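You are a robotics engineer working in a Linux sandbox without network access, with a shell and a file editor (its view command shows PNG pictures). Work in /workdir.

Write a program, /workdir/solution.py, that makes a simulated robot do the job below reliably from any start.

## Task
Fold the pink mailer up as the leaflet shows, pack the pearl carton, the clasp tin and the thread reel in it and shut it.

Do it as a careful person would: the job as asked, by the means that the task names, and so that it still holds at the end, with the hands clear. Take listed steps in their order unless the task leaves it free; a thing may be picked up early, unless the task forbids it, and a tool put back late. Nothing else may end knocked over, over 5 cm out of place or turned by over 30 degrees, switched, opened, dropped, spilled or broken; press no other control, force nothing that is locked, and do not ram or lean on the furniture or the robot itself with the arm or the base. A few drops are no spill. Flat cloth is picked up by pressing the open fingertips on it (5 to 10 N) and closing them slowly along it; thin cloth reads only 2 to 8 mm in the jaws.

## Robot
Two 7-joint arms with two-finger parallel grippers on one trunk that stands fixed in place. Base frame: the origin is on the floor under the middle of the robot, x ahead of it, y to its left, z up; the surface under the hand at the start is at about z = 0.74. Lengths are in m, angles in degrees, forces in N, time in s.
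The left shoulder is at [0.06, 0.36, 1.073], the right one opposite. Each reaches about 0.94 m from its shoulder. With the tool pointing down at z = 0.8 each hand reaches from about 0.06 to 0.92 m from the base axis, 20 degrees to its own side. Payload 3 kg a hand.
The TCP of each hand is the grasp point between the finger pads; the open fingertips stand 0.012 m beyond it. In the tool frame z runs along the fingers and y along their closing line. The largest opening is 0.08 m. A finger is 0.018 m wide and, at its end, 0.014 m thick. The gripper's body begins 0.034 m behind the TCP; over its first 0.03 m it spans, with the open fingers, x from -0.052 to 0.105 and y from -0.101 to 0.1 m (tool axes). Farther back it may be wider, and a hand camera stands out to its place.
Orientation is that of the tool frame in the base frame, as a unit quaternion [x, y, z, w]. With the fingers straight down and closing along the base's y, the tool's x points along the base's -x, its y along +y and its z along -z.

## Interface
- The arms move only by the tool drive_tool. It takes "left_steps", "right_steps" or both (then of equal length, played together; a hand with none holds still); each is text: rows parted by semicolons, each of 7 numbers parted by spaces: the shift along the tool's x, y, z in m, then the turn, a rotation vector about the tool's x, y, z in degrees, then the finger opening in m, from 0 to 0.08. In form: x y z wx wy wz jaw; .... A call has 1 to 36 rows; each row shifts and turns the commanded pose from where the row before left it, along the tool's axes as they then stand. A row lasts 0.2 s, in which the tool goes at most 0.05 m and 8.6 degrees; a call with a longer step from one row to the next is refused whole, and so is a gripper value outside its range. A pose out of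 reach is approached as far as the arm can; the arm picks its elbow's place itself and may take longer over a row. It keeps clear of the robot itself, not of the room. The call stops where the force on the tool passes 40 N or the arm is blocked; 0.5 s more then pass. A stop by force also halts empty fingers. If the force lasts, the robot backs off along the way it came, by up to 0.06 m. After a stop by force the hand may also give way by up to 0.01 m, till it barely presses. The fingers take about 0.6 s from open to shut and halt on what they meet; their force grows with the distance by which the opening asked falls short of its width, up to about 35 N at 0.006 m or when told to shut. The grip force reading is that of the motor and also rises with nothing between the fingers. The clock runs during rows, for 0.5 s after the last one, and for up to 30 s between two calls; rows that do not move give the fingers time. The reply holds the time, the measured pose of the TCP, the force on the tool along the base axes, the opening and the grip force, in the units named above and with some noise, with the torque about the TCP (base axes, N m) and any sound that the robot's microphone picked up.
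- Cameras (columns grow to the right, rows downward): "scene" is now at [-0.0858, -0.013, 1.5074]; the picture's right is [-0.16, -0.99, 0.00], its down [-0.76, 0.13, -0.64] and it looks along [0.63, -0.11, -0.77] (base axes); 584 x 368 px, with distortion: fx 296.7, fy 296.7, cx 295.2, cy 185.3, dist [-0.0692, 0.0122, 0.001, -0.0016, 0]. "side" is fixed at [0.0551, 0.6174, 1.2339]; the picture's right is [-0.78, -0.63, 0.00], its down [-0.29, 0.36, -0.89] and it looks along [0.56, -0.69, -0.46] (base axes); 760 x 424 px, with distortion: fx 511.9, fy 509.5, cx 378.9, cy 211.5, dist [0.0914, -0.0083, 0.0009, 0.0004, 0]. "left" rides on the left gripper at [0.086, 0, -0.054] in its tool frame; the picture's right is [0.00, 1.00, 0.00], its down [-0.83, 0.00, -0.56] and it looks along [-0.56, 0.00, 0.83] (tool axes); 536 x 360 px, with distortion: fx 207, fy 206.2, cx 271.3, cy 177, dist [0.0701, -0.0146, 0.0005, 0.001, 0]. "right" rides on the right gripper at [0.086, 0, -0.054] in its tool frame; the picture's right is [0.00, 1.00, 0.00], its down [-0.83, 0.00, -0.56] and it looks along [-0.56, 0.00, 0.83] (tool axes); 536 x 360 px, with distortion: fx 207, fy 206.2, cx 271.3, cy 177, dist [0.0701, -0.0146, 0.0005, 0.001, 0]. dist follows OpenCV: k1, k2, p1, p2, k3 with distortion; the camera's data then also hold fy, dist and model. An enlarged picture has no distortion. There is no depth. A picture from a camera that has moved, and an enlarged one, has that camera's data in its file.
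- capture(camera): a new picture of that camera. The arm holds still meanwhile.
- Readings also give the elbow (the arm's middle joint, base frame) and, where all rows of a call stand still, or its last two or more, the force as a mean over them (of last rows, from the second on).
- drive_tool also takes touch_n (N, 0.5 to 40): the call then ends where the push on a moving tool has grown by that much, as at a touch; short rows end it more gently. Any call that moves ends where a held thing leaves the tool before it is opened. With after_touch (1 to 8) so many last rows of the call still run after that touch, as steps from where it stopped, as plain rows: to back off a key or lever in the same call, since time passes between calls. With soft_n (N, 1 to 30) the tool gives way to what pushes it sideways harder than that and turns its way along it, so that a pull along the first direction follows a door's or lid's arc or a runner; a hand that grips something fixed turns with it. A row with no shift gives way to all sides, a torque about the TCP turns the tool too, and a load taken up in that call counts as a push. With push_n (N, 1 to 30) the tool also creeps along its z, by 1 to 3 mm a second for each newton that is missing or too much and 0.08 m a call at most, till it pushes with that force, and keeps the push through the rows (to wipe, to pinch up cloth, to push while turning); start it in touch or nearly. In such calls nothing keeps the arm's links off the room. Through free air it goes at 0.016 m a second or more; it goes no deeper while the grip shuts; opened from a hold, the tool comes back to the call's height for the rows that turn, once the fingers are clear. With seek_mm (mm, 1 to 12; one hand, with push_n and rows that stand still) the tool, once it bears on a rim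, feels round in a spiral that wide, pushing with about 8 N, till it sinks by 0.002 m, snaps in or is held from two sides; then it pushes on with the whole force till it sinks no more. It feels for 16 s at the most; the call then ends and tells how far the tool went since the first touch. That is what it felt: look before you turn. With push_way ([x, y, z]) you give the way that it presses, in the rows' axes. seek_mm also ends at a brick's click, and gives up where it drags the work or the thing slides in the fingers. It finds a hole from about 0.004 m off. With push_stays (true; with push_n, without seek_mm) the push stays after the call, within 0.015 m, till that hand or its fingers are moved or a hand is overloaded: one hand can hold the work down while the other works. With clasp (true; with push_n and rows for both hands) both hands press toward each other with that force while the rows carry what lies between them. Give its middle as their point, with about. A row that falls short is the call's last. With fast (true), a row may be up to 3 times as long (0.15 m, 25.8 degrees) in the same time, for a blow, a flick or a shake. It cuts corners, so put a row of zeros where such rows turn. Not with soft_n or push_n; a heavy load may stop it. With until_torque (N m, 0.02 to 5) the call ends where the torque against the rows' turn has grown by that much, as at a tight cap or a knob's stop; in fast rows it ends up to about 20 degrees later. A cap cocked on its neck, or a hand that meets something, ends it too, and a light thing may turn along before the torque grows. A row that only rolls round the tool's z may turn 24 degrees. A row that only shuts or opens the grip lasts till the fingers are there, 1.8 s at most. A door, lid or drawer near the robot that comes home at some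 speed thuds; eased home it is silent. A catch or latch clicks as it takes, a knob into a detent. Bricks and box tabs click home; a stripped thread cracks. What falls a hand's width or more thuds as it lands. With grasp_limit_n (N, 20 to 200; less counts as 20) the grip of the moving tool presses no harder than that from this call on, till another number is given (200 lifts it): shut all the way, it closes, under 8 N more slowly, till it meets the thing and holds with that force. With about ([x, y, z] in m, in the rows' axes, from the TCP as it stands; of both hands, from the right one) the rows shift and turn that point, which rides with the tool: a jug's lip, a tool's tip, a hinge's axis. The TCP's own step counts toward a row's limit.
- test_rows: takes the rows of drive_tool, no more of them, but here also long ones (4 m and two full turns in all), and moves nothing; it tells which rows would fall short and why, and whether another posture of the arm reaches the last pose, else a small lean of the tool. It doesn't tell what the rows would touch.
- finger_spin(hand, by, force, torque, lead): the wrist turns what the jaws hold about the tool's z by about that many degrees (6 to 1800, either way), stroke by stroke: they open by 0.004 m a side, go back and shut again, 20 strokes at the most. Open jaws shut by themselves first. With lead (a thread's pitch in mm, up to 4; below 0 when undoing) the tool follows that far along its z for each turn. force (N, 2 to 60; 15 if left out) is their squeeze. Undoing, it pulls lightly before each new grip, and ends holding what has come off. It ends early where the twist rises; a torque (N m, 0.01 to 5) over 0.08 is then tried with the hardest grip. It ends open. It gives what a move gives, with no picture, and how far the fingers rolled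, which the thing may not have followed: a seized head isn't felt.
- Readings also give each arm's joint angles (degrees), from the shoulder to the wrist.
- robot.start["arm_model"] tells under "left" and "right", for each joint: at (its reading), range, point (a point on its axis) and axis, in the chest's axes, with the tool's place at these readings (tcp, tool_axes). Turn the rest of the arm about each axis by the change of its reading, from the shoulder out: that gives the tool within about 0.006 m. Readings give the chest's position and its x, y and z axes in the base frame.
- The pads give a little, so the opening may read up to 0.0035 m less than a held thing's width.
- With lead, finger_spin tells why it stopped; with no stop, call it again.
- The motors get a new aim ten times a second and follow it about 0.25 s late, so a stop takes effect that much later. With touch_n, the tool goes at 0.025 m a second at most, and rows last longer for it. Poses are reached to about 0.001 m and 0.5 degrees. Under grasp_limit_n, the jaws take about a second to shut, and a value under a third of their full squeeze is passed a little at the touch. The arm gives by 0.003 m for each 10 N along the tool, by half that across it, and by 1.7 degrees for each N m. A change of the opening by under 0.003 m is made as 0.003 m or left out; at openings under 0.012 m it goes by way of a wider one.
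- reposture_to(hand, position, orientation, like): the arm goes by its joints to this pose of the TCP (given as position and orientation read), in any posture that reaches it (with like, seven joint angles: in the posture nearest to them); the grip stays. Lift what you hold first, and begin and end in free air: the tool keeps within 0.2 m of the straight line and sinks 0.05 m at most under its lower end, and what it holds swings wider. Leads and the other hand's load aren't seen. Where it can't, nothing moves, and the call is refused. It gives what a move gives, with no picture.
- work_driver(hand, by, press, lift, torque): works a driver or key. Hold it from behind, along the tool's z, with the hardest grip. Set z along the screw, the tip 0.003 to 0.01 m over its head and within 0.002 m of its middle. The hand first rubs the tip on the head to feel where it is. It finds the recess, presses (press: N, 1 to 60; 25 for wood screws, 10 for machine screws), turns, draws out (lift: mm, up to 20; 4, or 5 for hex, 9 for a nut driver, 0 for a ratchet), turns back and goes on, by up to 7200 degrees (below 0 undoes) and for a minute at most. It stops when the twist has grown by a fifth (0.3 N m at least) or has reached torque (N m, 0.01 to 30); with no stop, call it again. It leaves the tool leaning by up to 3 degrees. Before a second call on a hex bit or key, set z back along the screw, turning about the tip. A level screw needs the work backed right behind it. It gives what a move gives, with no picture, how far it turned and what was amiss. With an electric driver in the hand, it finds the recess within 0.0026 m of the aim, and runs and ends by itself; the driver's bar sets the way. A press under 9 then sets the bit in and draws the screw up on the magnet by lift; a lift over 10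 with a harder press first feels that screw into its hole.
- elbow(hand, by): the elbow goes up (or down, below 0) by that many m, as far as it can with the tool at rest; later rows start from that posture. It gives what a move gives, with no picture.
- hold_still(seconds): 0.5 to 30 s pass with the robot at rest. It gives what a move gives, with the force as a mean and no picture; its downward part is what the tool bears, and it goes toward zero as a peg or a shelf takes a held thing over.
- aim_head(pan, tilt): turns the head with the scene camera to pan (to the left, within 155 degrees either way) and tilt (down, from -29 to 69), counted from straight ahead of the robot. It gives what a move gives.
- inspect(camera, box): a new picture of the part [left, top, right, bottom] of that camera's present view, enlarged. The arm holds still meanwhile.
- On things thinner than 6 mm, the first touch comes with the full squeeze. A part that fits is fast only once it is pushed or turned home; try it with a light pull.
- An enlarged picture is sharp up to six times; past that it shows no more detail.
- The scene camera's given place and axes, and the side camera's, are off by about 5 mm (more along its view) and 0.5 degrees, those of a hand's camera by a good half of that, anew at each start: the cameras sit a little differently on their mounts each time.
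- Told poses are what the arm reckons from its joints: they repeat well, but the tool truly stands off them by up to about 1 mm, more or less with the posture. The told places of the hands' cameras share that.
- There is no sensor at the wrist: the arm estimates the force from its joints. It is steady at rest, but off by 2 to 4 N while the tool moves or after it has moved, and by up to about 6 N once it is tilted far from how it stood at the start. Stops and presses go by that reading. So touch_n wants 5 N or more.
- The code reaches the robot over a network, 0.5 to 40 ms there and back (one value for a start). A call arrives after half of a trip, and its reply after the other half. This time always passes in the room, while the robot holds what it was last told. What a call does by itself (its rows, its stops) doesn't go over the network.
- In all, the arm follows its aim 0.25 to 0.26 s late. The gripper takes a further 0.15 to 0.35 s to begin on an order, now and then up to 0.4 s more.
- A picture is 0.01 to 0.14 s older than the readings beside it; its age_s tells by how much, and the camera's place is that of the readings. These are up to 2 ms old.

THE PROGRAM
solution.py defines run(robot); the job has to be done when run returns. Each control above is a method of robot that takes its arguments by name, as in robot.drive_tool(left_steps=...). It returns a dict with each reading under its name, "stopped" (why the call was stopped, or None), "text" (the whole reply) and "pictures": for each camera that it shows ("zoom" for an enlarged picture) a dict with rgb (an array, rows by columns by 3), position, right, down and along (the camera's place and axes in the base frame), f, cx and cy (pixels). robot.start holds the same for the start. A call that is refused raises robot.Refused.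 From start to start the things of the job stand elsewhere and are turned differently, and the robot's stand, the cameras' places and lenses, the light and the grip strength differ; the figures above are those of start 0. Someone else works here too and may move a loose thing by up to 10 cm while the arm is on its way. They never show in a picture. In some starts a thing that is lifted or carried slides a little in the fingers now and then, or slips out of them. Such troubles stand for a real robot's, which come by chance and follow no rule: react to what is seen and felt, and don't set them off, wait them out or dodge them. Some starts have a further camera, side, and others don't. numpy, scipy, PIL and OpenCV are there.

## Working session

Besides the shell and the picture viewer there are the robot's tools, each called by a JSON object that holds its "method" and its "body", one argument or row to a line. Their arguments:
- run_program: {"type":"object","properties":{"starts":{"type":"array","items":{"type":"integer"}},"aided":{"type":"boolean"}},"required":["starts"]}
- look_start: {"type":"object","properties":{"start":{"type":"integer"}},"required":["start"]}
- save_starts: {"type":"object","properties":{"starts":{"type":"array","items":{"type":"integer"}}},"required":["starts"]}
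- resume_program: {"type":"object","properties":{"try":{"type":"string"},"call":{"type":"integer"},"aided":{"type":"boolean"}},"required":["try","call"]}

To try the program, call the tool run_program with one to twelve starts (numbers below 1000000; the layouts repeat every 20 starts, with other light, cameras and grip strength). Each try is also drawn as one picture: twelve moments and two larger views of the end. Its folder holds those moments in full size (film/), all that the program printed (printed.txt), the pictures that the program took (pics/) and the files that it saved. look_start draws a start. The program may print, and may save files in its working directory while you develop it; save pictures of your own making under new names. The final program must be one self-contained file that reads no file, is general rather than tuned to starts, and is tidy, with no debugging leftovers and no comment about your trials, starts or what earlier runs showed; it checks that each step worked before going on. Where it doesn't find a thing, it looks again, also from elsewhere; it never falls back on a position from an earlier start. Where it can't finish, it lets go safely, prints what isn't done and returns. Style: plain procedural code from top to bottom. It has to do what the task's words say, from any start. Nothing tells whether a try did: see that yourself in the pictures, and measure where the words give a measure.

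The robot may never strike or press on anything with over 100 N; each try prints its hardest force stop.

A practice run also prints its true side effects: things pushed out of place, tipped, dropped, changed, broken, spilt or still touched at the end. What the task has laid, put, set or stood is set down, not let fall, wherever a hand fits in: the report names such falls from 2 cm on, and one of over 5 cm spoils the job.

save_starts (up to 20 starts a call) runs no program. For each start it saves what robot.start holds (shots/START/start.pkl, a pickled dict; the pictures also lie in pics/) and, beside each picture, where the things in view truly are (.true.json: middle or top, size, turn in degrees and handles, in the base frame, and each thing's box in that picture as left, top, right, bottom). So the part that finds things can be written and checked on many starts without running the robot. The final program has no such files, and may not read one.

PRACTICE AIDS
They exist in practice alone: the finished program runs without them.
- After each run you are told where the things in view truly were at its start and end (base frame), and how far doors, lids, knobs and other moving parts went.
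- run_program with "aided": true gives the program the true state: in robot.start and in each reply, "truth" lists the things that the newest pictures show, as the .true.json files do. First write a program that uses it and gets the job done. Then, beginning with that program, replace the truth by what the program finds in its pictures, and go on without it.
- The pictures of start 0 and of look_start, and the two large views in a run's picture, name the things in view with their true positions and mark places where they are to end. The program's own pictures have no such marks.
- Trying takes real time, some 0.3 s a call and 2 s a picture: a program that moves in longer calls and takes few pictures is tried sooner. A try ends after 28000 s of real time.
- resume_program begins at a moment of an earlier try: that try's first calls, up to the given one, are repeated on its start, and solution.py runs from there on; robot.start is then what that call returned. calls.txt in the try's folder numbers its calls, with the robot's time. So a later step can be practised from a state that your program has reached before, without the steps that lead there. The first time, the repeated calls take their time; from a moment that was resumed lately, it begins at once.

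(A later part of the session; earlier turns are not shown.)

```bash
cd /workdir && cat src/pack.py src/lid.py; cat mk.sh show.sh lint.py; ls; ls tries 2>/dev/null | tail -20
```

```text
BOARD = 0.01
GRIP_ABOVE = 0.006
GOODS = {'pearl carton': SimpleNamespace(width=0.05, height=0.018, x=-0.03, floor=CARD),
         'clasp tin': SimpleNamespace(width=0.049, height=0.017, x=0.031, floor=CARD),
         'thread reel': SimpleNamespace(width=0.048, height=0.017, x=-0.028, floor=CARD + 0.018)}
LOOKOUTS = ((0.5, -0.2, -180), (0.62, -0.2, -180), (0.48, -0.2, -30), (0.5, -0.1, -90))


def search_good(name):
    """Look for a good all over its part of the table: with the head, then with the hand from one place after another."""
    middle = (S.edge + 0.27, -0.15, TABLE)
    place = find_good(look('scene', middle, 0.36), name, middle, 0.33)
    for x, y, az in LOOKOUTS:
        if place is None:
            swing('right', pose((x, y, TABLE + 0.26), az), 0)
            place = find_good(hand_view(), name, middle, 0.33)
    if place is None:
        raise Trouble('the %s is not to be seen' % name)
    return place


def over_good(name, z, jaw):
    """The jaws across a good. The hand's camera is kept to the side of the table that is free."""
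    x, y, yaw = S.places[name]
    heading = -150 + wrap(2 * (yaw + 150)) / 2 if name == 'pearl carton' else -225 + 45 * (S.tries % 3)
    return pose((x, y, TABLE + z), heading, -4, 0, jaw)


def holds(name):
    return abs(gap('right') + 0.001 - GOODS[name].width) < 0.004


def take_good(name):
    """Hover over a good till the hand's camera has it right below, feel for the floor beside it, and grip it."""
    wide = GOODS[name].width + 0.02
    for _ in range(4):
        last = S.places[name]
        swing('right', over_good(name, 0.12, wide), 0)
        go({'right': over_good(name, 0.12, wide)}, rest=2)
        seen = find_good(look('right'), name, last, 0.16)
        log('GOOD', name, '%.2f' % S.score, last * [1000, 1000, 1], seen if seen is None else seen * [1000, 1000, 1], good_truth(name))
        S.places[name] = search_good(name) if seen is None else seen
        if seen is not None and np.linalg.norm(seen[:2] - last[:2]) < 0.03:
            break
    go({'right': over_good(name, 0.042, wide)}, v=0.02)
    go({'right': over_good(name, BOARD + GRIP_ABOVE, wide)}, v=0.004, touch_n=8)
    go({'right': over_good(name, GRIP_ABOVE, wide)}, v=0.003, rest=1)
    floor = BOARD * (felt('right')[2] > TABLE + GRIP_ABOVE + 0.002)
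    status('floor', 'r')
    go({'right': over_good(name, floor + GRIP_ABOVE, wide)})
    go({'right': over_good(name, floor + GRIP_ABOVE, 0)}, rest=7, grasp_limit_n=20)
    status('grip', 'r')
    if not holds(name):
        raise Trouble('the %s is not in the jaws' % name)


def in_mailer(x, z, jaw=0.0):
    return at((x, 0, z), -90, 2, 0, jaw)


def lower_good(q):
    """Go down till this pose, or till the good bears on something."""
    try:
        go({'right': q}, v=0.005, rest=1, touch_n=8)
    except Trouble as why:
        log('TOUCH', why)
        if S.aim['right'].p[2] > TABLE + 0.05:
            raise


def put_good(name):
    """Carry the good low over the table and over the side wall, and let it go as deep down as the hand fits in."""
    good = GOODS[name]
    go({'right': [shifted('right', (0, 0, 0.034)), in_mailer(0.26, 0.05)]}, v=0.02)
    box, _, share = locate(mailer_view(), S.box, [S.angles], ())
    compare('put', box, share, S.angles, ())
    if share > MAILER_SEEN:
        S.box = box
    go({'right': [in_mailer(0.24, 0.05), in_mailer(0.15, 0.095), in_mailer(good.x, 0.095), in_mailer(good.x, 0.075)]}, v=0.02)
    lower_good(in_mailer(good.x, max(0.0225, good.floor + GRIP_ABOVE + 0.003)))
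    status('low', 'r')


def open_on(name):
    S.carrying = False
    go({'right': shifted('right', jaw=GOODS[name].width + 0.008)}, rest=4)
    go({'right': at_height('right', 0.125)}, v=0.02)


def pack(name):
    """Bring a good into the mailer. Should anything stop the hand, the good is set down where it was taken."""
    take_good(name)
    taken, S.carrying = S.aim['right'], True
    try:
        put_good(name)
    except Trouble:
        S.carrying = False
        if holds(name):
            go({'right': [at_height('right', 0.095), over_good(name, 0.095, 0)]}, v=0.02)
            lower_good(taken)
            open_on(name)
        raise
    open_on(name)


def is_packed(name):
    """Look down into the mailer for the good's colour; if it is not there, find where it lies."""
    above = in_mailer(0, 0.125, 0.07)
    if np.linalg.norm(S.aim['right'].p - above.p) > 0.04:
        find_mailer()
        reach('right', above)
    go({'right': above}, v=0.02, rest=2)
    rgb, grid = from_above(look('right'), S.box[:2] - 0.1, S.box[:2] + 0.1, TABLE + 0.025, 0.002)
    go({'right': shifted('right', (0.2, 0, 0))})
    cover = cv2.blur(colour_of(name, rgb, 0.2).astype(np.float32), (12, 12)).ravel()
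    inside = (np.abs(to_box(grid.reshape(-1, 3))[:, :2]) < (0.06, 0.03)).all(1)
    log('INSIDE', name, '%.2f' % cover[inside].max(), good_truth(name))
    if cover[inside].max() > 0.7:
        return True
    S.places[name] = search_good(name)
    return False

LID_JAW = 0.066
LID_SLANT = 55


def lid_angles(lid, tuck=0, wing=0):
    return {'back': 89, 'lid': lid, 'tuck': tuck, 'right wing': wing}


def folding(hand, panel, spot, angles, tx, ty=0, behind=0.0, clear=0.0):
    """The nearer finger's tip on a spot of a flap's outer face (given for the right side), the other one behind the lid."""
    point, beyond = folded(panel, [(*spot, CARD / 2 + clear), (*spot, 1)], angles)
    out = (beyond - point) / np.linalg.norm(beyond - point)
    turn = turn_of((0, tx, ty))
    tip = point + out * (np.abs(turn.inv().apply(out)) @ (HALF, 0.006, 0))
    back, beyond = folded('lid', [(0, 0.2, CARD / 2), (0, 0.2, 1 + CARD / 2)], angles)
    jaw = min((tip - back) @ (beyond - back) / (turn.apply((0, 1, 0)) @ (beyond - back)) - 0.006 + behind, 0.08)
    return sided(hand, tip, 0, tx, ty, jaw, (0, jaw / 2 + 0.006))


def start_tuck(hand):
    """The jaws pinch the flap and bend it forward."""
    def pinch(lid, tuck, jaw=0.0, up=0.0):
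        point = folded('tuck', (0.04, 0.241 + up), lid_angles(lid, tuck))[0]
        return turned(sided(hand, point, 0, 10, 0, jaw), point, (lid + tuck - 1, 0, 0))
    reach(hand, pinch(0, 0, 0.07, 0.07))
    go({hand: [pinch(0, 0, 0.07, 0.06), pinch(0, 0, 0.07)]}, v=0.01)
    go({hand: pinch(0, 0)}, rest=5, grasp_limit_n=200)
    check_pinch(hand)
    go({hand: [pinch(-0.12 * tuck, tuck) for tuck in range(8, 79, 10)]}, w=5, rest=15)
    go({hand: [pinch(-5, 65), pinch(0, 42)]}, w=5)
    go({hand: pinch(0, 41, 0.04)}, rest=3)
    away = pinch(0, 41, 0.04, 0.05)
    go({hand: [away, moved(away, hand, 0.05, 0, 0.03), sided(hand, (0.18, 0.02, 0.25), 0, 30, 10, 0.04)]}, v=0.02)
    status('t41', '')


def crease_wing(hand, most):
    """One finger of the open hand folds the wing round, and the jaws press it on to the lid, well past its place."""
    def finger(wing, clear=0.0):
        spot = np.interp(wing, (100, 150), (0.117, 0.109)), 0.176
        return folding(hand, 'right wing', spot, lid_angles(0, 0, wing), 70, 0, np.interp(wing, (100, 140), (0.02, 0)), clear)
    start = finger(0, 0.02)
    swing(hand, moved(start, hand, 0.07, 0, 0.04))
    go({hand: [moved(start, hand, 0.06, 0, 0.03), start]}, v=0.012, rest=2)
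    go({hand: [finger(wing) for wing in np.linspace(0, most, 24)]}, v=0.006, rest=50)
    status('most', hand[0])
    go({hand: [finger(wing) for wing in np.linspace(most - 10, 85, 8)] + [moved(finger(85), hand, 0.08, 0, 0.03)]}, v=0.008)
    status('rest', '')


def hold_side(hand):
    """Pinch a side wall near its front end, clear of the folded wing."""
    astride = lambda jaw, up=0.0: sided(hand, (0.0845, -0.03 - up * sd(20), 0.046 + up * cd(20)), -90, 20, 0, jaw)
    reach(hand, astride(0.03, 0.09))
    go({hand: [astride(0.03, 0.05), astride(0.03)]}, v=0.01)
    go({hand: astride(0)}, rest=7, grasp_limit_n=20)
    status('hold', hand[0])
    check_pinch(hand, 0.009)


def tuck_in(hand, lid, tuck):
    """One finger folds the flap down; then the jaws, astride the lid's edge, steer it in behind the front wall."""
    def finger(lid, tuck, up=0.0):
        outer = 0.012 * (tuck + lid < 45)
        spot = folded('tuck', (0, 0.2606 + outer, CARD / 2 + up), lid_angles(lid, tuck))[0]
        return sided(hand, spot, 0, 0, max(lid, 15) - LID_SLANT, LID_JAW, (0, LID_JAW / 2 + outer))
    swing(hand, moved(finger(lid, tuck, 0.04), hand, 0.2, 0, 0.01))
    go({hand: [finger(lid, tuck, up) for up in (0.04, 0.012)]}, v=0.02, rest=2)
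    go({hand: [finger(lid, angle) for angle in np.linspace(tuck, 100, 6)] + [finger(max(lid, 12), 112)]}, v=0.005)
    status('l12', hand[0])
    for lids in ((18, 24, 30), (36, 42, 48), (52, 56), (60, 64)):
        go({hand: [finger(angle, 114) for angle in lids if angle > lid] or finger(lid, 114)}, v=0.004, w=4)
        status('l%d' % lids[-1], hand[0])


def press_lid(hand):
    """The finger on the lid stays there and presses it home, while the hand tilts the other one over the front wall."""
    def finger(lid, r, jaw=0.08):
        spot = folded('lid', (0, 0.117 + r, CARD / 2), lid_angles(lid))[0]
        return sided(hand, spot, 0, 0, np.interp(lid, (64, 80), (9, -10)), jaw, (0, -jaw / 2))
    go({hand: [finger(lid, 0.034, min(LID_JAW + 0.001 * (lid - 64), 0.08)) for lid in range(65, 81)]})
    status('l80', hand[0])
    go({hand: [finger(lid, 0.034) for lid in range(82, 97, 2)]}, rest=5)
    status('l96', hand[0])
    go({hand: [finger(75, 0.034), finger(80, 0.07)]}, v=0.005)
    status('off', hand[0])
    go({hand: finger(96, 0.07)}, v=0.003, rest=10)
    status('down', hand[0])
    go({hand: [finger(86, 0.07), moved(finger(86, 0.07), hand, 0, 0, 0.03)]}, v=0.004)
    go({hand: moved(finger(86, 0.07), hand, 0.12, 0, 0.08)})
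    status('end', hand[0])
#!/bin/bash
cd /workdir; cat src/motion.py src/card.py src/sight.py src/place.py src/fold.py src/ears.py src/side.py src/pack.py src/lid.py src/main.py src/dev.py "$@" > solution.py; python3 -m py_compile solution.py; python3 -m pyflakes solution.py 2>/dev/null | head; date
#!/bin/bash
R=$(ls -d /workdir/runs/$1 /workdir/runs/$1_* 2>/dev/null| head -1); echo "# $(basename $R)"
sed 's/[LR]IW=\(8[89]\|9[0-3]\) //g; s/[LR]WT=\(8[7-9]\|9[01]\) //g; s/  */ /g' $R/log.txt | grep -v '^SAVED' | grep -E "${2:-.}" | grep -Ev "${3:-^swing}" | cut -c1-${W:-200}
[ -z "$2" ] && grep SAVED $R/log.txt | awk '{printf "%s=%s ",$2,$6}'; echo
src=open('/workdir/solution.py').read()
exec(src)
import ast,builtins
names={n.id for n in ast.walk(ast.parse(src)) if isinstance(n,ast.Name) and isinstance(n.ctx,ast.Load)}
stores={n.id for n in ast.walk(ast.parse(src)) if isinstance(n,ast.Name) and isinstance(n.ctx,ast.Store)}|{a.arg for n in ast.walk(ast.parse(src)) if isinstance(n,ast.arguments) for a in n.args+[x for x in (n.vararg,n.kwarg) if x]}|{n.name for n in ast.walk(ast.parse(src)) if isinstance(n,(ast.FunctionDef,ast.ExceptHandler))}
print('undefined',[n for n in names if n not in globals() and n not in stores and not hasattr(builtins,n)])
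st=pickle.load(open('/workdir/shots/0/start.pkl','rb')); S.now=st; S.model=st['arm_model']
for q,w in ((pose(PARKED['right'],-90),20),(pose((0.5,-0.2,1.0),-180),0),(pose((0.48,-0.2,1.0),-30),0),(pose((0.367,-0.425,0.86),-225,-4),0),(pose((0.49,-0.1,0.9),-90,25),0),(pose((0.45,0.1,1.08),-135),20)):
    J=posture('right',q,w); print(J,arm_at('right',J)[0][3]*1000,(arm_at('right',J)[1]-tcp_of(q)[0])*1000)
__pycache__
chk.py
exp
geo.py
kin.py
last.sh
lib.py
lint.py
mk.sh
mont.py
parts.py
pics
runs
shots
show.sh
solution.py
src
src_090
start0
t1.py
tl.py
topview.py
tv.py
vis.py
```

```bash
cd /workdir && W=190 ./show.sh 092_start31 . '^swing' | head -120
```

```text
# 092_start31
== find the things t=0
LOOK 0.87 [430.9 173.8 -59. ] err [-5.9 4.2 0. ]
== lift the front wall t=8
LOOK 0.87 [431. 173.8 -59.1] err [-6. 4.2 0.1]
LOOK 0.87 [415.1 194.2 -83.6] err [-6.1 3.8 0.6]
LOOK 0.87 [408.2 199.2 -88.8] err [-6.2 3.8 0.8]
LOOK 0.87 [408.3 199.3 -88.8] err [-6.3 3.7 0.8]
LOOK 0.86 [340.2 161.3 -88.8] err [-6.2 2.7 0.8]
MOUNTS [ 0.1 6.3 -2. 2. -3.7 -6. ] [-3.2 -0.8 -1.7 -5.3 -1.1 2.7]
LOOK 0.89 [333.6 162.8 -88.4] err [0.4 1.2 0.4]
a110 l[19.7 -7.9 3.0] F[-0 4 13] g40.0 r[39.1 -39.0 50.9] F[1 -5 2] FW=106 M(-1 2 1 y0 t0) 
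LOOK 0.86 [335.4 162.3 -88.2] err [0.6 1.7 0.2] F 57
== stand the front wall up t=114
up r[39.6 -53.5 32.7] F[2 -3 7] g2.8 FW=90 M(-2 1 1 y0 t0) 
most r[40.0 -40.2 29.6] F[-1 1 2] g2.8 FW=116 M(-2 1 2 y0 t0) 
rest r[40.2 -69.8 89.5] F[1 0 -1] g50.1 FW=64 M(-2 1 2 y0 t0) 
up r[39.5 -54.0 49.8] F[2 -3 6] g2.7 FW=89 M(-2 1 1 y0 t0) 
most r[39.8 -24.3 39.4] F[-3 1 5] g2.7 FW=129 M(-2 -0 1 y0 t0) 
rest r[40.6 -69.8 89.8] F[1 0 -2] g49.7 FW=76 M(-1 -0 2 y0 t0) 
LOOK 0.89 [334.7 161.6 -88.2] err [0.3 1.4 0.2] F 87
== stand the back wall up t=183
up r[39.1 -53.9 38.2] F[1 -2 -2] g2.9 FW=90 M(-2 0 2 y0 t0) 
tilt l[-50.0 86.1 3.2] F[-0 -1 13] g39.9 r[40.3 -15.0 117.1] F[4 -1 -5] g2.9 BW=46 FW=49 M(-2 18 41 y0 t47) 
free l[-50.4 84.9 140.2] F[-0 2 -2] g40.0 r[40.1 -48.5 149.5] F[-0 -0 -3] g39.9 BW=17 FW=74 M(-2 3 18 y0 t17) 
down l[-50.4 85.2 139.7] F[-0 1 -2] g40.0 r[149.8 -2.5 2.6] F[-0 -0 17] BW=17 FW=74 M(-2 -0 2 y0 t0) 
a100 l[19.5 21.2 198.6] F[0 4 -0] r[149.8 -2.3 2.6] F[-1 -1 16] BW=93 FW=74 L=10 M(-2 -0 2 y0 t0) TF=3 
a139 l[20.1 -12.1 63.2] F[0 4 0] r[149.7 -2.7 2.5] F[0 -2 17] BW=137 FW=74 L=5 M(-2 -0 2 y0 t0) RBE=-3 RLW=-19 
back l[20.4 170.7 257.4] F[1 1 -2] r[149.7 -2.4 2.6] F[0 -0 16] BW=79 FW=74 M(-2 -0 2 y0 t0) 
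ELBOW -428 drive_tool
LOOK 0.84 [325.9 209.9 -89.7] err [ 0.1 2.1 -0.3] B 80 L 1
== fold the first ear in t=294
up r[40.3 -54.1 45.5] F[-1 -2 -2] g2.9 BW=76 FW=90 M(-1 0 2 y-0 t0) 
most BW=66 FW=88 LBE=131 M(-1 1 2 y0 t0) 
rest BW=67 FW=88 LBE=77 M(-2 0 2 y0 t0) 
LOOK 0.84 [490.4 199.5 -90.1] err [0.6 2.5 0.1] B 69 L -2 LBE 77
== close the right side t=357
brace l[-74.1 -53.7 18.9] F[1 1 3] g5.7 BW=90 FW=80 LBE=82 M(-4 8 2 y2 t0) 
brace l[-73.7 -53.4 20.0] F[-1 0 4] g2.8 BW=83 FW=90 LBE=73 M(-2 2 2 y0 t0) 
LOOK glance 0.53 [491.7 199.5 -89.5] err [ 0.3 1.5 -0.5] B 85 L -1
most BW=83 FW=90 LBE=73 M(-2 2 2 y0 t0) RFE=135 
rest BW=83 FW=90 LBE=73 M(-2 1 2 y0 t0) RFE=80 
most BW=87 FW=91 LBE=73 M(-2 1 2 y0 t0) RBE=130 RFE=84 
rest BW=86 FW=91 LBE=72 M(-2 -0 2 y0 t0) RFE=84 
under l[-73.5 -35.1 65.2] F[0 3 1] g2.8 r[221.9 -20.0 37.7] F[1 -1 -2] BW=86 FW=91 LBE=72 LOW=3 M(-2 6 26 y0 t26) 
a90 l[-73.9 -53.2 19.9] F[-1 2 7] g2.8 r[88.3 -28.8 132.9] F[2 -0 -2] FW=90 LBE=72 M(-2 1 2 y0 t0) RBE=89 RIW=6 ROW=86 RWT=7 
p110 l[-73.4 -53.6 20.0] F[2 4 4] g2.8 r[38.9 -0.9 57.7] F[-1 0 2] g79.9 FW=90 LBE=72 M(-2 1 2 y0 t0) RIW=12 RWT=94 
TROUBLE stopped in row 3 (left hand): the force on the tool passed its limit at 40 N (the readings are from after the stop); the commanded pose is now the measured one ['close_side:1261', 'l
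abort l[-73.0 -53.1 20.0] F[1 1 1] g2.8 r[83.7 1.9 26.6] F[-2 0 -2] g9.1 BW=86 FW=90 LBE=70 M(-1 1 2 y0 t0) RIW=112 RWT=68 
J [141, -25, -143, 154, -37, 8, -58] [43, 41, 5, 105, -6, 34, 52]
LOOK 0.79 [485.5 202.5 -91.9] err [-0.5 0.5 -0.1] F 70 B 81 RO 49 RT 41 RI 75
brace l[-74.1 -53.1 18.7] F[2 3 5] g5.5 BW=90 FW=81 LBE=77 M(-3 7 2 y2 t0) RBE=86 RFE=84 
brace l[-73.6 -53.2 19.5] F[-0 3 3] g4.6 BW=88 FW=83 LBE=77 M(-2 6 2 y2 t0) RBE=84 RFE=84 
LOOK glance 0.55 [490.4 200.9 -89.5] err [ 1.6 3.1 -0.5] B 94 L -9
most FW=92 LBE=77 LFE=3 M(-21 22 2 y18 t0) RBE=83 RFE=89 RIW=59 ROW=73 RWT=50 
rest BW=71 FW=91 LBE=70 LOW=2 M(1 1 5 y-0 t2) RFE=86 RIW=41 ROW=39 RWT=26 
TROUBLE stopped in row 19 (right hand): the force on the tool passed its limit at 43 N (the readings are from after the stop); the commanded pose is now the measured on ['close_side:1258', '
abort l[-88.7 -53.8 20.5] F[-10 -0 1] g2.8 r[112.8 25.0 38.5] F[9 -1 -2] g42.6 FW=91 LBE=68 LOW=3 M(-17 4 7 y3 t3) RBE=93 RFE=105 RIW=42 RWT=28 
J [138, -24, -142, 155, -32, 9, -64] [29, 41, 23, 125, 29, -19, -22]
LOOK 0.74 [494.6 262.3 -94.1] err [ 2.4 -0.3 0.1] F 89 B 72 RO 51 RT 26 RI 32
brace l[-74.8 -51.7 19.3] F[-0 3 6] g2.8 BW=85 FW=90 LBE=71 M(-1 3 2 y0 t0) RBE=82 RFE=86 
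brace l[-74.5 -52.7 19.9] F[0 1 5] g2.8 BW=83 FW=90 LBE=72 M(0 1 2 y0 t0) RBE=80 RFE=86 
LOOK glance 0.45 [495.2 256.8 -93.1] err [ 0.8 5.2 -0.9] B 82 L 1
PROBE every row is in reach [ 18. 52. 35. 114. 8. -7. -23.]
TROUBLE the right hand fell short ['close_side:1257', 'fold_ear:855', 'go:1453', 'go:154']
abort l[-85.2 -52.6 20.7] F[-30 -2 5] g2.8 r[71.8 -19.5 38.3] F[30 2 -4] FW=90 LBE=72 M(-13 4 2 y3 t1) RBE=94 RFE=114 RIW=43 RWT=28 
J [129, -25, -141, 154, -32, 12, -75] [18, 52, 35, 114, 8, -7, -23]
LOOK 0.81 [ 507.8 314.9 -100.7] err [2.2 1.1 0.7] F 89 B 78 RO 50 RT 31 RI 41
brace l[-73.3 -53.8 18.5] F[-0 3 6] g5.5 BW=89 FW=80 LBE=76 M(-2 8 2 y2 t0) RBE=85 RFE=84 
brace l[-73.2 -53.6 19.3] F[2 2 4] g2.8 BW=87 FW=91 LBE=76 M(1 0 2 y-0 t0) RBE=83 RFE=87 
LOOK glance 0.59 [ 507.1 309. -100.5] err [ 0.9 5. -0.5] B 88 L -1
most FW=92 LBE=77 LFE=13 M(-20 22 2 y19 t0) RBE=84 RIW=44 ROW=76 RWT=29 
rest BW=70 FW=91 LBE=68 LOW=2 M(3 1 5 y1 t2) RFE=86 RIW=40 ROW=39 RWT=25 
TROUBLE stopped in row 19 (right hand): the force on the tool passed its limit at 42 N (the readings are from after the stop); the commanded pose is now the measured on ['close_side:1258', '
abort l[-91.9 -55.2 19.6] F[-9 1 -1] g2.9 r[109.6 26.2 38.4] F[11 -3 -0] g42.6 FW=91 LBE=65 LOW=2 M(-20 4 5 y4 t2) RBE=94 RFE=110 RIW=42 RWT=35 
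J [-62, 29, 42, 147, -34, 20, -87] [64, 49, -8, 105, 26, -6, 8]
LOOK 0.76 [ 526.2 367.2 -100.7] err [-0.2 3.8 -0.3] F 74 B 73 RO 52 RT 22 RI 63
TROUBLE four tries to close the right side have failed ['insist:1429']
abort l[-243.6 -72.4 239.5] F[1 1 -0] g30.0 r[562.5 79.7 240.1] F[-2 1 -2] g38.8 FW=76 LBE=65 M(-4 -1 1 y-0 t0) 
J [59, -16, -88, 131, -21, 51, -75] [61, -10, -41, 140, -9, 48, -63]
```

```bash
cd /workdir && for s in 21 22 26 27 31 32 35; do W=190 ./show.sh 092_start$s 'brace|glance|ELBOW|TEXT|LOOK side|LOOK put|TROUBLE' | head -24; done
```

```text
# 092_start21
ELBOW -428 drive_tool
brace l[-74.0 -53.4 19.2] F[-1 1 3] g4.7 BW=88 FW=82 LBE=77 M(-2 7 2 y2 t0) 
brace l[-73.9 -53.7 19.6] F[-0 -2 5] g2.8 BW=85 FW=90 LBE=73 M(-1 1 2 y0 t0) 
LOOK glance 0.60 [494.4 200.3 -89.1] err [-0.4 0.7 -0.9] B 86 L -1
TEXT 276 stopped in row 3 (right hand): the held thing left the tool; the commanded pose is now the measured one
TEXT 324 stopped in row 5 (left hand): the held thing left the tool; the commanded pose is now the measured one
TEXT 330 stopped in row 3 (left hand): the held thing left the tool; the commanded pose is now the measured one
LOOK put 0.85 [498.5 199.9 -90.1] err [-1.5 0.1 0.1]
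TROUBLE the clasp tin is not in the jaws ['pack:1069']
LOOK put 0.81 [499.9 214.8 -84.8] err [ 0.1 0.2 -0.2]
LOOK put 0.78 [499.7 208.7 -84.2] err [0.3 0.3 0.2]
LOOK side 0.87 [504.1 201.3 -84.5] err [-2.1 5.7 0.5] L 91

# 092_start22
ELBOW -423 drive_tool
brace l[-73.8 -53.0 18.9] F[1 3 6] g4.8 BW=87 FW=83 LBE=78 M(0 6 2 y0 t0) 
brace l[-73.7 -53.5 19.2] F[-0 2 3] g5.3 BW=88 FW=82 LBE=77 M(-1 7 2 y1 t0) 
LOOK glance 0.59 [519.2 200.2 -88.6] err [ 0.8 -0.2 -0.4] B 88 L -0
brace l[-73.8 -53.1 19.0] F[-2 3 4] g4.5 BW=89 FW=84 LBE=70 M(-0 5 2 y1 t0) RBE=50 
brace l[-73.8 -53.4 19.9] F[-1 4 3] g2.9 BW=85 FW=90 LBE=71 M(1 -0 2 y0 t0) RBE=50 
LOOK glance 0.57 [512.1 201. -93.8] err [-0.1 -1. 0.8] B 88 L -5
brace l[-73.5 -53.6 19.0] F[-1 5 4] g5.6 BW=88 FW=81 LBE=78 M(-1 8 2 y2 t1) RBE=62 
brace l[-73.1 -53.4 19.1] F[-2 2 5] g4.6 BW=89 FW=83 LBE=76 M(-1 6 2 y1 t0) RBE=62 
LOOK glance 0.55 [517.2 202.3 -92.4] err [ 0.8 -0.3 -0.6] B 90 L -3
brace l[-73.4 -53.2 18.5] F[-1 3 4] g5.7 BW=89 FW=80 LBE=78 M(0 8 2 y1 t0) RBE=63 
brace l[-73.5 -52.9 19.7] F[-2 3 3] g2.9 BW=85 FW=91 LBE=74 M(2 1 2 y-1 t0) RBE=63 
LOOK glance 0.56 [512.4 202.1 -95.1] err [-1.4 -1.1 0.1] B 91 L -8
TROUBLE four tries to close the right side have failed ['insist:1429']

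# 092_start26
ELBOW -427 drive_tool
brace l[-74.4 -53.0 19.1] F[-0 0 4] g4.6 BW=86 FW=83 LBE=78 M(-3 7 2 y2 t0) 
brace l[-73.7 -53.2 20.4] F[-1 1 4] g3.0 BW=84 FW=90 LBE=74 M(-1 1 2 y-0 t0) 
LOOK glance 0.61 [493.1 199. -89.3] err [-0.1 1. -0.7] B 85 L -1
TEXT 302 stopped in row 6 (right hand): the held thing left the tool; the commanded pose is now the measured one
TEXT 309 stopped in row 4 (right hand): the held thing left the tool; the commanded pose is now the measured one
TEXT 358 stopped in row 6 (left hand): the held thing left the tool; the commanded pose is now the measured one
TEXT 364 stopped in row 6 (left hand): the held thing left the tool; the commanded pose is now the measured one
LOOK put 0.83 [500. 197.3 -89.7] err [-2. 0.7 -0.3]
LOOK put 0.85 [499.4 201.3 -89.9] err [-1.4 0.7 -0.1]
LOOK put 0.89 [498.2 195.4 -89.7] err [-1.2 0.6 -0.3]
LOOK side 0.88 [503.4 188.6 -91.1] err [-2.4 6.4 1.1] L 91

# 092_start27
ELBOW -428 drive_tool
brace l[-73.8 -52.5 19.4] F[-1 2 5] g4.5 BW=87 FW=83 LBE=82 M(-2 7 2 y2 t0) 
brace l[-73.3 -53.5 19.3] F[-0 -0 3] g4.5 BW=88 FW=83 LBE=79 M(-2 7 2 y2 t0) 
LOOK glance 0.59 [496.5 202.1 -87.8] err [ 0.5 0.9 -0.2] B 89 L -1
TEXT 216 stopped in row 4 (right hand): the held thing left the tool; the commanded pose is now the measured one
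TEXT 271 stopped in row 4 (left hand): the held thing left the tool; the commanded pose is now the measured one
LOOK put 0.83 [493.8 199.6 -89.5] err [-0.8 0.4 -0.5]
LOOK put 0.88 [493.2 204. -89.5] err [-0.2 -0. -0.5]
LOOK put 0.87 [491.9 198.7 -89.1] err [1.1 0.3 0.1]
LOOK side 0.83 [493.2 193.3 -89.7] err [-2.2 5.7 0.7] L 91

# 092_start31
ELBOW -428 drive_tool
brace l[-74.1 -53.7 18.9] F[1 1 3] g5.7 BW=90 FW=80 LBE=82 M(-4 8 2 y2 t0) 
brace l[-73.7 -53.4 20.0] F[-1 0 4] g2.8 BW=83 FW=90 LBE=73 M(-2 2 2 y0 t0) 
LOOK glance 0.53 [491.7 199.5 -89.5] err [ 0.3 1.5 -0.5] B 85 L -1
TROUBLE stopped in row 3 (left hand): the force on the tool passed its limit at 40 N (the readings are from after the stop); the commanded pose is now the measured one ['close_side:1261', 'l
brace l[-74.1 -53.1 18.7] F[2 3 5] g5.5 BW=90 FW=81 LBE=77 M(-3 7 2 y2 t0) RBE=86 RFE=84 
brace l[-73.6 -53.2 19.5] F[-0 3 3] g4.6 BW=88 FW=83 LBE=77 M(-2 6 2 y2 t0) RBE=84 RFE=84 
LOOK glance 0.55 [490.4 200.9 -89.5] err [ 1.6 3.1 -0.5] B 94 L -9
TROUBLE stopped in row 19 (right hand): the force on the tool passed its limit at 43 N (the readings are from after the stop); the commanded pose is now the measured on ['close_side:1258', '
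brace l[-74.8 -51.7 19.3] F[-0 3 6] g2.8 BW=85 FW=90 LBE=71 M(-1 3 2 y0 t0) RBE=82 RFE=86 
brace l[-74.5 -52.7 19.9] F[0 1 5] g2.8 BW=83 FW=90 LBE=72 M(0 1 2 y0 t0) RBE=80 RFE=86 
LOOK glance 0.45 [495.2 256.8 -93.1] err [ 0.8 5.2 -0.9] B 82 L 1
TROUBLE the right hand fell short ['close_side:1257', 'fold_ear:855', 'go:1453', 'go:154']
brace l[-73.3 -53.8 18.5] F[-0 3 6] g5.5 BW=89 FW=80 LBE=76 M(-2 8 2 y2 t0) RBE=85 RFE=84 
brace l[-73.2 -53.6 19.3] F[2 2 4] g2.8 BW=87 FW=91 LBE=76 M(1 0 2 y-0 t0) RBE=83 RFE=87 
LOOK glance 0.59 [ 507.1 309. -100.5] err [ 0.9 5. -0.5] B 88 L -1
TROUBLE stopped in row 19 (right hand): the force on the tool passed its limit at 42 N (the readings are from after the stop); the commanded pose is now the measured on ['close_side:1258', '
TROUBLE four tries to close the right side have failed ['insist:1429']

# 092_start32
ELBOW -419 drive_tool
brace l[-74.3 -53.6 19.4] F[0 -0 6] g2.7 BW=85 FW=90 LBE=74 M(-1 -1 2 y1 t0) 
brace l[-73.7 -53.6 19.0] F[0 0 4] g5.3 BW=87 FW=83 LBE=74 M(-2 3 2 y1 t0) 
LOOK glance 0.60 [526.8 201.2 -89.2] err [2.2 1.8 0.2] B 89 L -1
TEXT 194 stopped in row 4 (right hand): the held thing left the tool; the commanded pose is now the measured one
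TEXT 244 stopped in row 5 (left hand): the held thing left the tool; the commanded pose is now the measured one
LOOK put 0.80 [523.6 197.2 -89.7] err [ 1.4 1.8 -0.3]
LOOK put 0.86 [522.8 200.3 -89.9] err [ 2.2 1.7 -0.1]
LOOK put 0.85 [522.6 193.1 -89.4] err [ 2.4 0.9 -0.6]
LOOK side 0.77 [518. 185. -89.9] err [ 2. 8. -0.1] L 161

# 092_start35
ELBOW -428 drive_tool
brace l[-73.7 -52.2 19.0] F[-1 2 6] g4.9 BW=87 FW=82 LBE=83 M(-3 8 2 y2 t1) 
brace l[-73.3 -53.4 19.6] F[-0 1 4] g4.6 BW=88 FW=83 LBE=78 M(-4 6 2 y2 t0) 
LOOK glance 0.57 [497.6 231.8 -87.4] err [ 0.4 1.2 -0.6] B 88 L -1
TEXT 202 stopped in row 6 (right hand): the held thing left the tool; the commanded pose is now the measured one
TEXT 256 stopped in row 4 (left hand): the held thing left the tool; the commanded pose is now the measured one
TEXT 258 stopped in row 8 (left hand): the held thing left the tool; the commanded pose is now the measured one
LOOK put 0.84 [495.7 229.8 -90.7] err [-1.7 0.2 0.7]
LOOK put 0.85 [494.9 234.2 -91.1] err [-0.9 -0.2 0.1]
LOOK put 0.84 [494.5 229.1 -91.2] err [-0.5 -0.1 0.2]
LOOK side 0.86 [499.5 225.1 -92.4] err [-2.5 3.9 1.4] L 91
```

```bash
cd /workdir && for s in 21 26 27 32 35; do echo "# $s"; grep -E '^(squeeze|press|open|home|p110|a90)' runs/092_start$s*/log.txt | sed 's/  */ /g' | cut -c1-210 | head -8; done; ls runs/092_start31*/; grep -n -B3 -A3 'passed its limit' runs/092_start31*/calls.txt | head -30 | cut -c1-250
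```

```text
# 21
a90 l[-73.2 -53.1 19.9] F[-2 0 5] g2.8 r[88.1 -29.7 132.9] F[4 0 -2] FW=90 LBE=71 M(0 2 2 y0 t0) RIW=6 ROW=87 RWT=7 
p110 l[-73.2 -53.2 19.8] F[3 -1 2] g2.8 r[39.0 -0.9 56.5] F[2 2 3] g79.7 FW=91 LBE=71 M(0 2 2 y0 t0) RIW=10 RWT=96 
squeeze l[-73.6 -52.3 19.7] F[1 -1 5] g2.8 r[84.0 1.8 25.9] F[-3 0 -2] g9.6 BW=85 FW=90 LBE=69 M(0 2 2 y0 t0) RIW=105 RWT=75 
press r[83.8 2.6 20.9] F[7 -5 21] g9.3 BW=88 FW=91 LBE=69 M(0 2 1 y0 t0) RIW=99 RWT=81 
open r[82.8 2.5 19.8] F[5 -4 19] g20.5 BW=88 FW=91 LBE=68 M(0 2 1 y0 t0) RIW=90 RWT=90 
home r[82.3 3.0 19.8] F[8 -4 27] g20.5 BW=88 FW=91 M(-1 3 1 y0 t0) RIW=90 RWT=90 
a90 l[-88.5 -29.3 133.1] F[-0 -1 2] r[54.9 -56.2 41.6] F[1 0 0] g2.8 FW=88 LIW=6 LOW=87 LWT=7 M(1 1 3 y0 t1) RIW=90 RWT=89 
p110 l[-39.1 -0.3 57.2] F[-1 -0 2] g79.4 r[55.2 -56.3 41.7] F[1 1 -2] g2.8 FW=87 LIW=10 LWT=96 M(1 1 2 y0 t0) RIW=90 RWT=89 
# 26
a90 l[-73.6 -53.3 19.8] F[-2 -0 4] g3.0 r[88.1 -29.2 132.9] F[1 -0 2] FW=91 LBE=72 M(-2 1 2 y1 t0) RIW=6 ROW=87 RWT=7 
p110 l[-73.4 -53.5 19.8] F[-2 -1 4] g3.0 r[39.5 -0.9 56.9] F[1 -0 5] g79.7 FW=91 LBE=72 M(-1 1 2 y1 t0) RIW=10 RWT=96 
squeeze l[-73.2 -52.4 19.7] F[1 -1 5] g3.0 r[83.9 1.1 26.3] F[-1 1 4] g11.9 BW=85 FW=90 LBE=69 M(-1 1 2 y-0 t0) RIW=107 RWT=69 
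squeeze l[-73.3 -52.3 19.7] F[-0 -1 6] g3.0 r[84.4 2.2 24.4] F[-0 1 1] g9.5 BW=84 FW=90 LBE=69 M(-1 1 2 y-0 t0) RIW=102 RWT=78 
press r[84.4 2.5 20.9] F[6 -6 21] g9.5 BW=87 FW=90 LBE=68 M(-1 4 1 y-0 t0) RIW=99 RWT=81 
open r[83.2 2.5 19.8] F[4 -3 19] g20.5 BW=87 FW=90 LBE=68 M(-1 4 1 y-0 t0) RIW=91 RWT=89 
home r[82.6 2.8 19.8] F[7 -6 27] g20.5 BW=88 FW=90 M(-1 4 1 y-0 t0) RIW=91 RWT=89 
a90 l[-88.0 -29.1 132.5] F[-3 1 0] r[54.8 -55.8 42.1] F[1 -1 4] g3.0 FW=89 LIW=6 LOW=87 LWT=8 M(-1 -0 3 y-0 t1) RIW=90 RWT=89 
# 27
a90 l[-73.3 -53.6 20.3] F[-1 -0 4] g2.8 r[88.1 -29.1 133.2] F[0 0 -1] FW=91 LBE=74 M(-0 -0 2 y-0 t0) RIW=6 ROW=87 RWT=7 
p110 l[-73.2 -53.5 20.2] F[-1 2 2] g2.8 r[39.2 -1.0 57.1] F[1 -0 2] g79.5 FW=91 LBE=74 M(-0 -0 2 y-0 t0) RIW=10 RWT=95 
squeeze l[-73.6 -53.0 20.0] F[2 -3 9] g2.8 r[84.3 2.0 25.9] F[-2 -1 1] g9.5 BW=86 FW=91 LBE=72 M(-1 1 2 y-0 t0) RIW=107 RWT=73 
press r[83.6 2.8 21.0] F[5 -3 20] g9.5 BW=88 FW=91 LBE=71 M(-1 2 1 y-0 t0) RIW=99 RWT=82 
open r[82.5 3.0 19.7] F[2 -3 16] g20.4 BW=88 FW=91 LBE=71 M(-1 2 1 y-0 t0) RIW=90 RWT=90 
home r[82.0 3.2 19.7] F[8 -8 27] g20.4 BW=88 FW=90 M(-1 2 1 y-0 t0) RIW=90 RWT=90 
a90 l[-88.3 -29.4 132.9] F[-0 -1 2] r[55.0 -55.8 41.9] F[-1 -0 1] g2.8 FW=88 LIW=6 LOW=87 LWT=9 M(-1 0 3 y-0 t1) RIW=90 RWT=89 
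p110 l[-39.0 -0.1 56.9] F[-2 -1 3] g79.5 r[55.2 -55.7 41.8] F[-0 0 -2] g2.8 FW=87 LIW=11 LWT=94 M(-1 0 2 y-0 t0) RIW=90 RWT=89 
# 32
a90 l[-73.9 -53.4 19.6] F[-1 -1 6] g2.7 r[88.1 -28.9 132.5] F[0 -1 -1] FW=90 LBE=73 M(-2 -1 2 y-0 t0) RIW=6 ROW=86 RWT=7 
p110 l[-73.8 -53.6 19.7] F[-1 -4 12] g2.7 r[38.8 -0.7 57.8] F[2 -1 3] g79.4 FW=90 LBE=73 M(-2 -1 1 y-0 t0) RIW=17 RWT=91 
squeeze l[-73.6 -52.6 19.6] F[2 -3 9] g2.7 r[83.7 2.5 25.0] F[-4 -0 -0] g10.5 BW=84 FW=90 LBE=70 M(-1 -1 2 y-0 t0) RIW=109 RWT=69 
press r[83.8 2.6 22.7] F[3 -9 22] g9.2 BW=84 FW=86 LBE=70 M(-1 0 1 y-0 t0) RIW=108 RWT=72 
open r[82.1 2.9 20.6] F[-0 -4 16] g20.2 BW=85 FW=86 LBE=69 M(-1 1 1 y-0 t0) RIW=90 RWT=90 heard: click, click
home r[81.9 3.1 20.6] F[2 -8 26] g20.2 BW=88 FW=89 M(-2 1 1 y-0 t0) RIW=90 RWT=90 
a90 l[-88.5 -29.3 133.0] F[-0 0 2] r[54.8 -55.8 41.7] F[-1 -1 -1] g2.7 FW=88 LIW=6 LOW=86 LWT=12 M(-2 0 2 y-0 t1) RIW=90 RWT=89 
p110 l[-39.2 -0.4 57.0] F[-0 -1 3] g79.6 r[54.9 -55.6 41.6] F[0 0 -0] g2.7 FW=87 LIW=10 LWT=95 M(-2 0 2 y-0 t0) RIW=90 RWT=89 
# 35
a90 l[-74.0 -53.4 19.8] F[-2 0 6] g2.9 r[88.5 -29.1 132.6] F[2 2 1] FW=91 LBE=73 M(-3 1 2 y1 t0) RBE=89 RIW=6 ROW=86 RWT=7 
p110 l[-73.2 -53.6 19.9] F[-2 -1 9] g2.9 r[38.8 -0.7 57.6] F[0 1 4] g79.5 FW=90 LBE=73 M(-2 1 1 y1 t0) RIW=12 RWT=94 
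squeeze l[-72.8 -52.8 19.7] F[0 -1 2] g2.9 r[83.6 1.4 26.2] F[-4 2 1] g10.1 BW=84 FW=90 LBE=69 M(-1 1 2 y-0 t0) RIW=110 RWT=69 
press r[83.3 2.0 21.0] F[4 -5 21] g9.6 BW=87 FW=87 LBE=65 M(-2 2 1 y-0 t0) RIW=100 RWT=81 
open r[82.0 2.3 19.9] F[2 -3 17] g20.6 BW=87 FW=88 LBE=65 M(-2 2 1 y-0 t0) RIW=92 RWT=89 
home r[81.8 2.4 19.9] F[4 -6 27] g20.6 BW=88 FW=88 M(-2 2 1 y-0 t0) RIW=91 RWT=89 
a90 l[-88.1 -29.5 132.5] F[-1 -0 0] r[55.0 -55.9 41.3] F[1 0 -1] g2.9 FW=88 LIW=6 LOW=87 LWT=7 M(1 -0 2 y-1 t1) RIW=91 RWT=88 
p110 l[-38.8 -0.6 56.6] F[0 -1 3] g79.5 r[55.0 -55.9 41.4] F[1 2 -1] g2.9 FW=88 LIW=10 LWT=97 M(1 -0 2 y-1 t0) RIW=91 RWT=88 
calls.txt
film
film.png
log.txt
pics
printed.txt
solution.py
state_0.pkl
state_1.pkl
state_2.pkl
state_3.pkl
state_4.pkl
state_placed.pkl
```

```bash
cd /workdir && W=190 ./show.sh 092_start22 . '^swing' | sed -n '28,60p'; W=230 ./show.sh 092_start21 'GOOD|floor|grip|low|INSIDE|TROUBLE|abort|TOUCH'
```

```text
LOOK 0.86 [408.8 209.4 -88.9] err [-1.8 -0.4 -0.1] B 80 L 0
== fold the first ear in t=262
up r[40.2 -53.9 45.4] F[-0 2 -1] g2.9 BW=76 FW=90 M(0 0 2 y-0 t0) 
most BW=66 FW=88 LBE=129 M(1 1 1 y0 t0) 
rest BW=66 FW=88 LBE=76 M(1 1 2 y0 t0) 
LOOK 0.88 [513.2 199.3 -90.4] err [-1.2 -0.3 0.4] B 69 L -2 LBE 76
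== close the right side t=324
brace l[-73.8 -53.0 18.9] F[1 3 6] g4.8 BW=87 FW=83 LBE=78 M(0 6 2 y0 t0) 
brace l[-73.7 -53.5 19.2] F[-0 2 3] g5.3 BW=88 FW=82 LBE=77 M(-1 7 2 y1 t0) 
LOOK glance 0.59 [519.2 200.2 -88.6] err [ 0.8 -0.2 -0.4] B 88 L -0
most BW=87 FW=84 LBE=76 M(-2 6 2 y1 t0) RFE=143 
rest BW=87 FW=85 LBE=75 M(-1 5 2 y1 t0) RFE=85 
most BW=93 FW=91 LBE=76 LFE=2 M(-9 11 1 y8 t0) RBE=103 RFE=107 
rest BW=86 FW=90 LBE=68 M(0 1 2 y0 t0) 
under l[-73.9 -35.4 65.4] F[-3 2 4] g2.9 r[222.8 -19.6 37.3] F[6 2 -1] BW=86 FW=91 LBE=67 LOW=3 M(0 6 26 y0 t26) 
a90 l[-73.2 -53.7 20.1] F[-2 3 8] g2.9 r[88.2 -28.9 132.9] F[1 2 0] FW=91 LBE=69 LOW=2 M(1 1 4 y0 t2) RBE=60 RWT=25 
p110 l[-73.1 -53.5 20.1] F[-2 3 6] g2.9 r[39.5 -0.9 56.4] F[1 1 1] g80.0 FW=90 LBE=69 M(1 1 4 y0 t1) RBE=60 RLW=-9 RWT=25 
squeeze l[-73.2 -53.3 19.8] F[-2 2 7] g2.9 r[84.1 1.6 25.4] F[-1 2 -1] g10.0 BW=84 FW=90 LBE=69 M(1 1 4 y0 t1) RBE=60 RWT=25 
press r[83.6 3.3 5.2] F[1 3 7] g6.0 BW=84 FW=89 LBE=67 M(0 2 1 y-1 t0) RBE=59 RWT=25 
open r[83.8 3.6 5.3] F[0 4 8] g19.9 BW=84 FW=87 LBE=67 M(0 2 1 y-1 t0) RBE=58 RWT=25 
squeeze l[-73.1 -53.2 19.8] F[-1 1 5] g7.9 r[84.5 1.0 25.2] F[-0 1 -2] g10.0 BW=85 FW=83 LBE=67 M(0 2 2 y-2 t0) RBE=58 RWT=25 
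press r[84.3 3.1 5.6] F[3 2 8] g8.1 BW=85 FW=85 LBE=67 M(0 1 1 y-2 t0) RBE=56 RWT=25 
open r[84.1 3.1 5.6] F[2 4 7] g19.9 BW=85 FW=85 LBE=66 M(0 1 1 y-2 t0) RBE=55 RWT=25 
squeeze l[-73.1 -53.2 19.7] F[-1 1 5] g7.9 r[84.3 1.2 25.0] F[0 2 -1] g9.9 BW=86 FW=83 LBE=66 M(-1 1 2 y-2 t0) RBE=55 RFE=89 RLW=-9 RWT=25 
press r[84.2 3.0 5.3] F[6 -0 9] g7.8 BW=85 FW=85 LBE=66 M(-1 1 1 y-3 t0) RBE=53 RWT=25 
open r[84.3 3.2 5.2] F[5 2 7] g19.8 BW=85 FW=84 LBE=66 M(-1 1 1 y-2 t0) RBE=52 RWT=25 
squeeze l[-73.4 -53.0 19.6] F[-1 1 6] g7.9 r[84.6 1.3 25.2] F[1 1 -1] g9.6 BW=86 FW=83 LBE=66 M(-1 1 2 y-3 t0) RBE=52 RLW=-9 RWT=25 
press r[84.2 2.9 5.3] F[2 1 10] g7.2 BW=86 FW=84 LBE=66 M(-1 1 1 y-3 t0) RBE=52 RWT=25 
open r[83.9 3.2 5.0] F[1 3 7] g20.3 BW=85 FW=84 LBE=65 M(-1 1 1 y-3 t0) RBE=50 RWT=25 
squeeze l[-73.6 -52.3 19.7] F[-1 1 6] g7.8 r[84.5 1.2 24.8] F[1 2 -1] g10.2 BW=86 FW=84 LBE=65 M(-1 1 2 y-3 t0) RBE=50 RLW=-9 RWT=25 
press r[84.4 2.6 4.9] F[6 -2 11] g6.3 BW=85 FW=85 LBE=65 M(-1 1 1 y-3 t0) RBE=51 RWT=25 
open r[84.4 2.6 5.0] F[4 0 9] g20.3 BW=85 FW=85 LBE=65 M(-1 1 1 y-3 t0) RBE=50 RWT=25 
home r[83.4 4.0 4.6] F[8 -3 26] g20.3 BW=85 FW=85 M(-2 1 2 y-3 t0) RBE=51 RLW=-9 RWT=25 
# 092_start21
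GOOD pearl carton 0.83 [ 445. -360. 4.] [ 447. -362. 4.] (array([ 445., -362., 759.]), -175.0)
floor r[562.1 -50.0 10.7] F[2 -3 15] g69.8 M(-0 -2 1 y0 t0) 
grip r[561.9 -50.2 15.5] F[-0 2 -1] g49.0 M(-0 -2 1 y0 t0) 
low r[-30.4 0.7 22.1] F[0 2 -1] g49.0 BW=89 FW=89 M(-0 -1 1 y0 t0) 
INSIDE pearl carton 0.95 (array([498., 230., 752.]), -179.0)
GOOD clasp tin 0.80 [ 439. -282. 0.] [ 439. -282. 0.] (array([ 439., -282., 758.]), -179.0)
floor r[481.4 -57.7 10.8] F[-1 -1 14] g70.1 M(-4 -2 1 y0 t0) 
grip r[482.2 -58.8 15.6] F[0 4 -0] M(-4 -2 1 y0 t0) 
TROUBLE the clasp tin is not in the jaws ['pack:1069']
abort l[-420.4 1.3 240.1] F[1 -1 -0] g29.5 r[482.2 -58.8 15.6] F[0 4 -0] M(-4 -2 1 y0 t0) 
INSIDE clasp tin 0.21 (array([ 458., -369., 758.]), -178.0)
GOOD clasp tin 0.82 [ 461. -366. 0.] [ 459. -370. 0.] (array([ 458., -369., 758.]), -178.0)
floor r[573.7 -35.8 10.7] F[2 -3 15] g69.8 M(-11 2 1 y5 t0) 
grip r[573.6 -35.5 16.4] F[0 1 -1] g47.7 M(-11 2 1 y5 t0) 
low r[31.5 0.3 22.2] F[1 3 1] g47.7 BW=90 FW=89 M(1 0 1 y-0 t0) 
INSIDE clasp tin 1.00 (array([503., 182., 751.]), -172.0)
GOOD thread reel 0.94 [ 447. -202. 0.] [ 447. -204. 0.] (array([ 446., -202., 758.]), -179.0)
floor r[412.5 -90.7 10.6] F[2 -4 16] g69.8 M(6 -0 1 y1 t0) 
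grip r[412.7 -90.6 15.7] F[1 2 -2] g47.1 M(6 -0 1 y1 t0) 
low r[-28.2 -0.7 30.3] F[1 1 2] g47.1 BW=90 FW=89 M(-0 0 1 y0 t0) 
INSIDE thread reel 1.00 (array([494., 236., 769.]), -128.0)
```

```bash
cd /workdir && grep -h -E 'leant|ELBOW' runs/0[89]*/log.txt | sed 's/^TEXT [0-9]*//' | cut -c1-170 | sort | uniq -c | sort -rn | head -20; grep -l leant runs/*/log.txt | head; ls runs | tail -3; grep -E 'swing right' runs/092_start21*/log.txt | sed -n '8,14p' | cut -c1-100
```

```text
      4 ELBOW -428 drive_tool
      1 abort    l[-418.1 -9.9 239.8] F[-1 -0 0] g29.4 r[399.0 -24.2 260.4] F[-1 -1 -1] g69.8 LIW=88 LWT=91 M(-8 5 1 y8 t0) RWT=90 the right forearm leant on something, up to 24 
      1 abort    l[-374.8 15.0 240.1] F[-0 0 0] g28.5 r[448.2 -37.0 264.9] F[0 0 -1] g69.8 LIW=88 LWT=91 M(5 -1 1 y0 t0) RLW=-8 the right forearm leant on something, up to 12 N /
      1 ELBOW -427 drive_tool
      1 ELBOW -423 drive_tool
      1 ELBOW -419 drive_tool
runs/090_start10/log.txt
runs/090_start15/log.txt
092_start31
092_start32
092_start35
swing right [  24.   34.   32.   90.  -20.   62. -120.] err [0.3 0.5 0.2] M(-5 2 2 y1 t0)
swing right [ 63. -10. -43. 140.  -9.  48. -63.] err [ 0.4 -0.3  0.1] M(0 -1 2 y0 t0)
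swing right [114.  21. -39. 146.  -0.  -2.  74.] err [-0.4 -0.4 -0.2] M(-0 -1 2 y0 t0)
swing right [ 63. -10. -43. 140.  -9.  48. -63.] err [-0.3  0.1 -0.5] M(0 1 1 y0 t0)
swing right [124. -10. -69. 156. -58.  28.  14.] err [ 0.  -0.2 -0.2] FW=58 M(-0 1 1 y0 t0)
swing right [ 28.  20.  39. 132. -54.  35.  18.] err [ 0.5 -0.1 -0.6] FW=58 M(-0 1 1 y0 t0)
swing right [126. -10. -71. 156. -58.  28.  14.] err [-0.1  0.2 -0.2] FW=65 M(-0 1 2 y0 t0)
```

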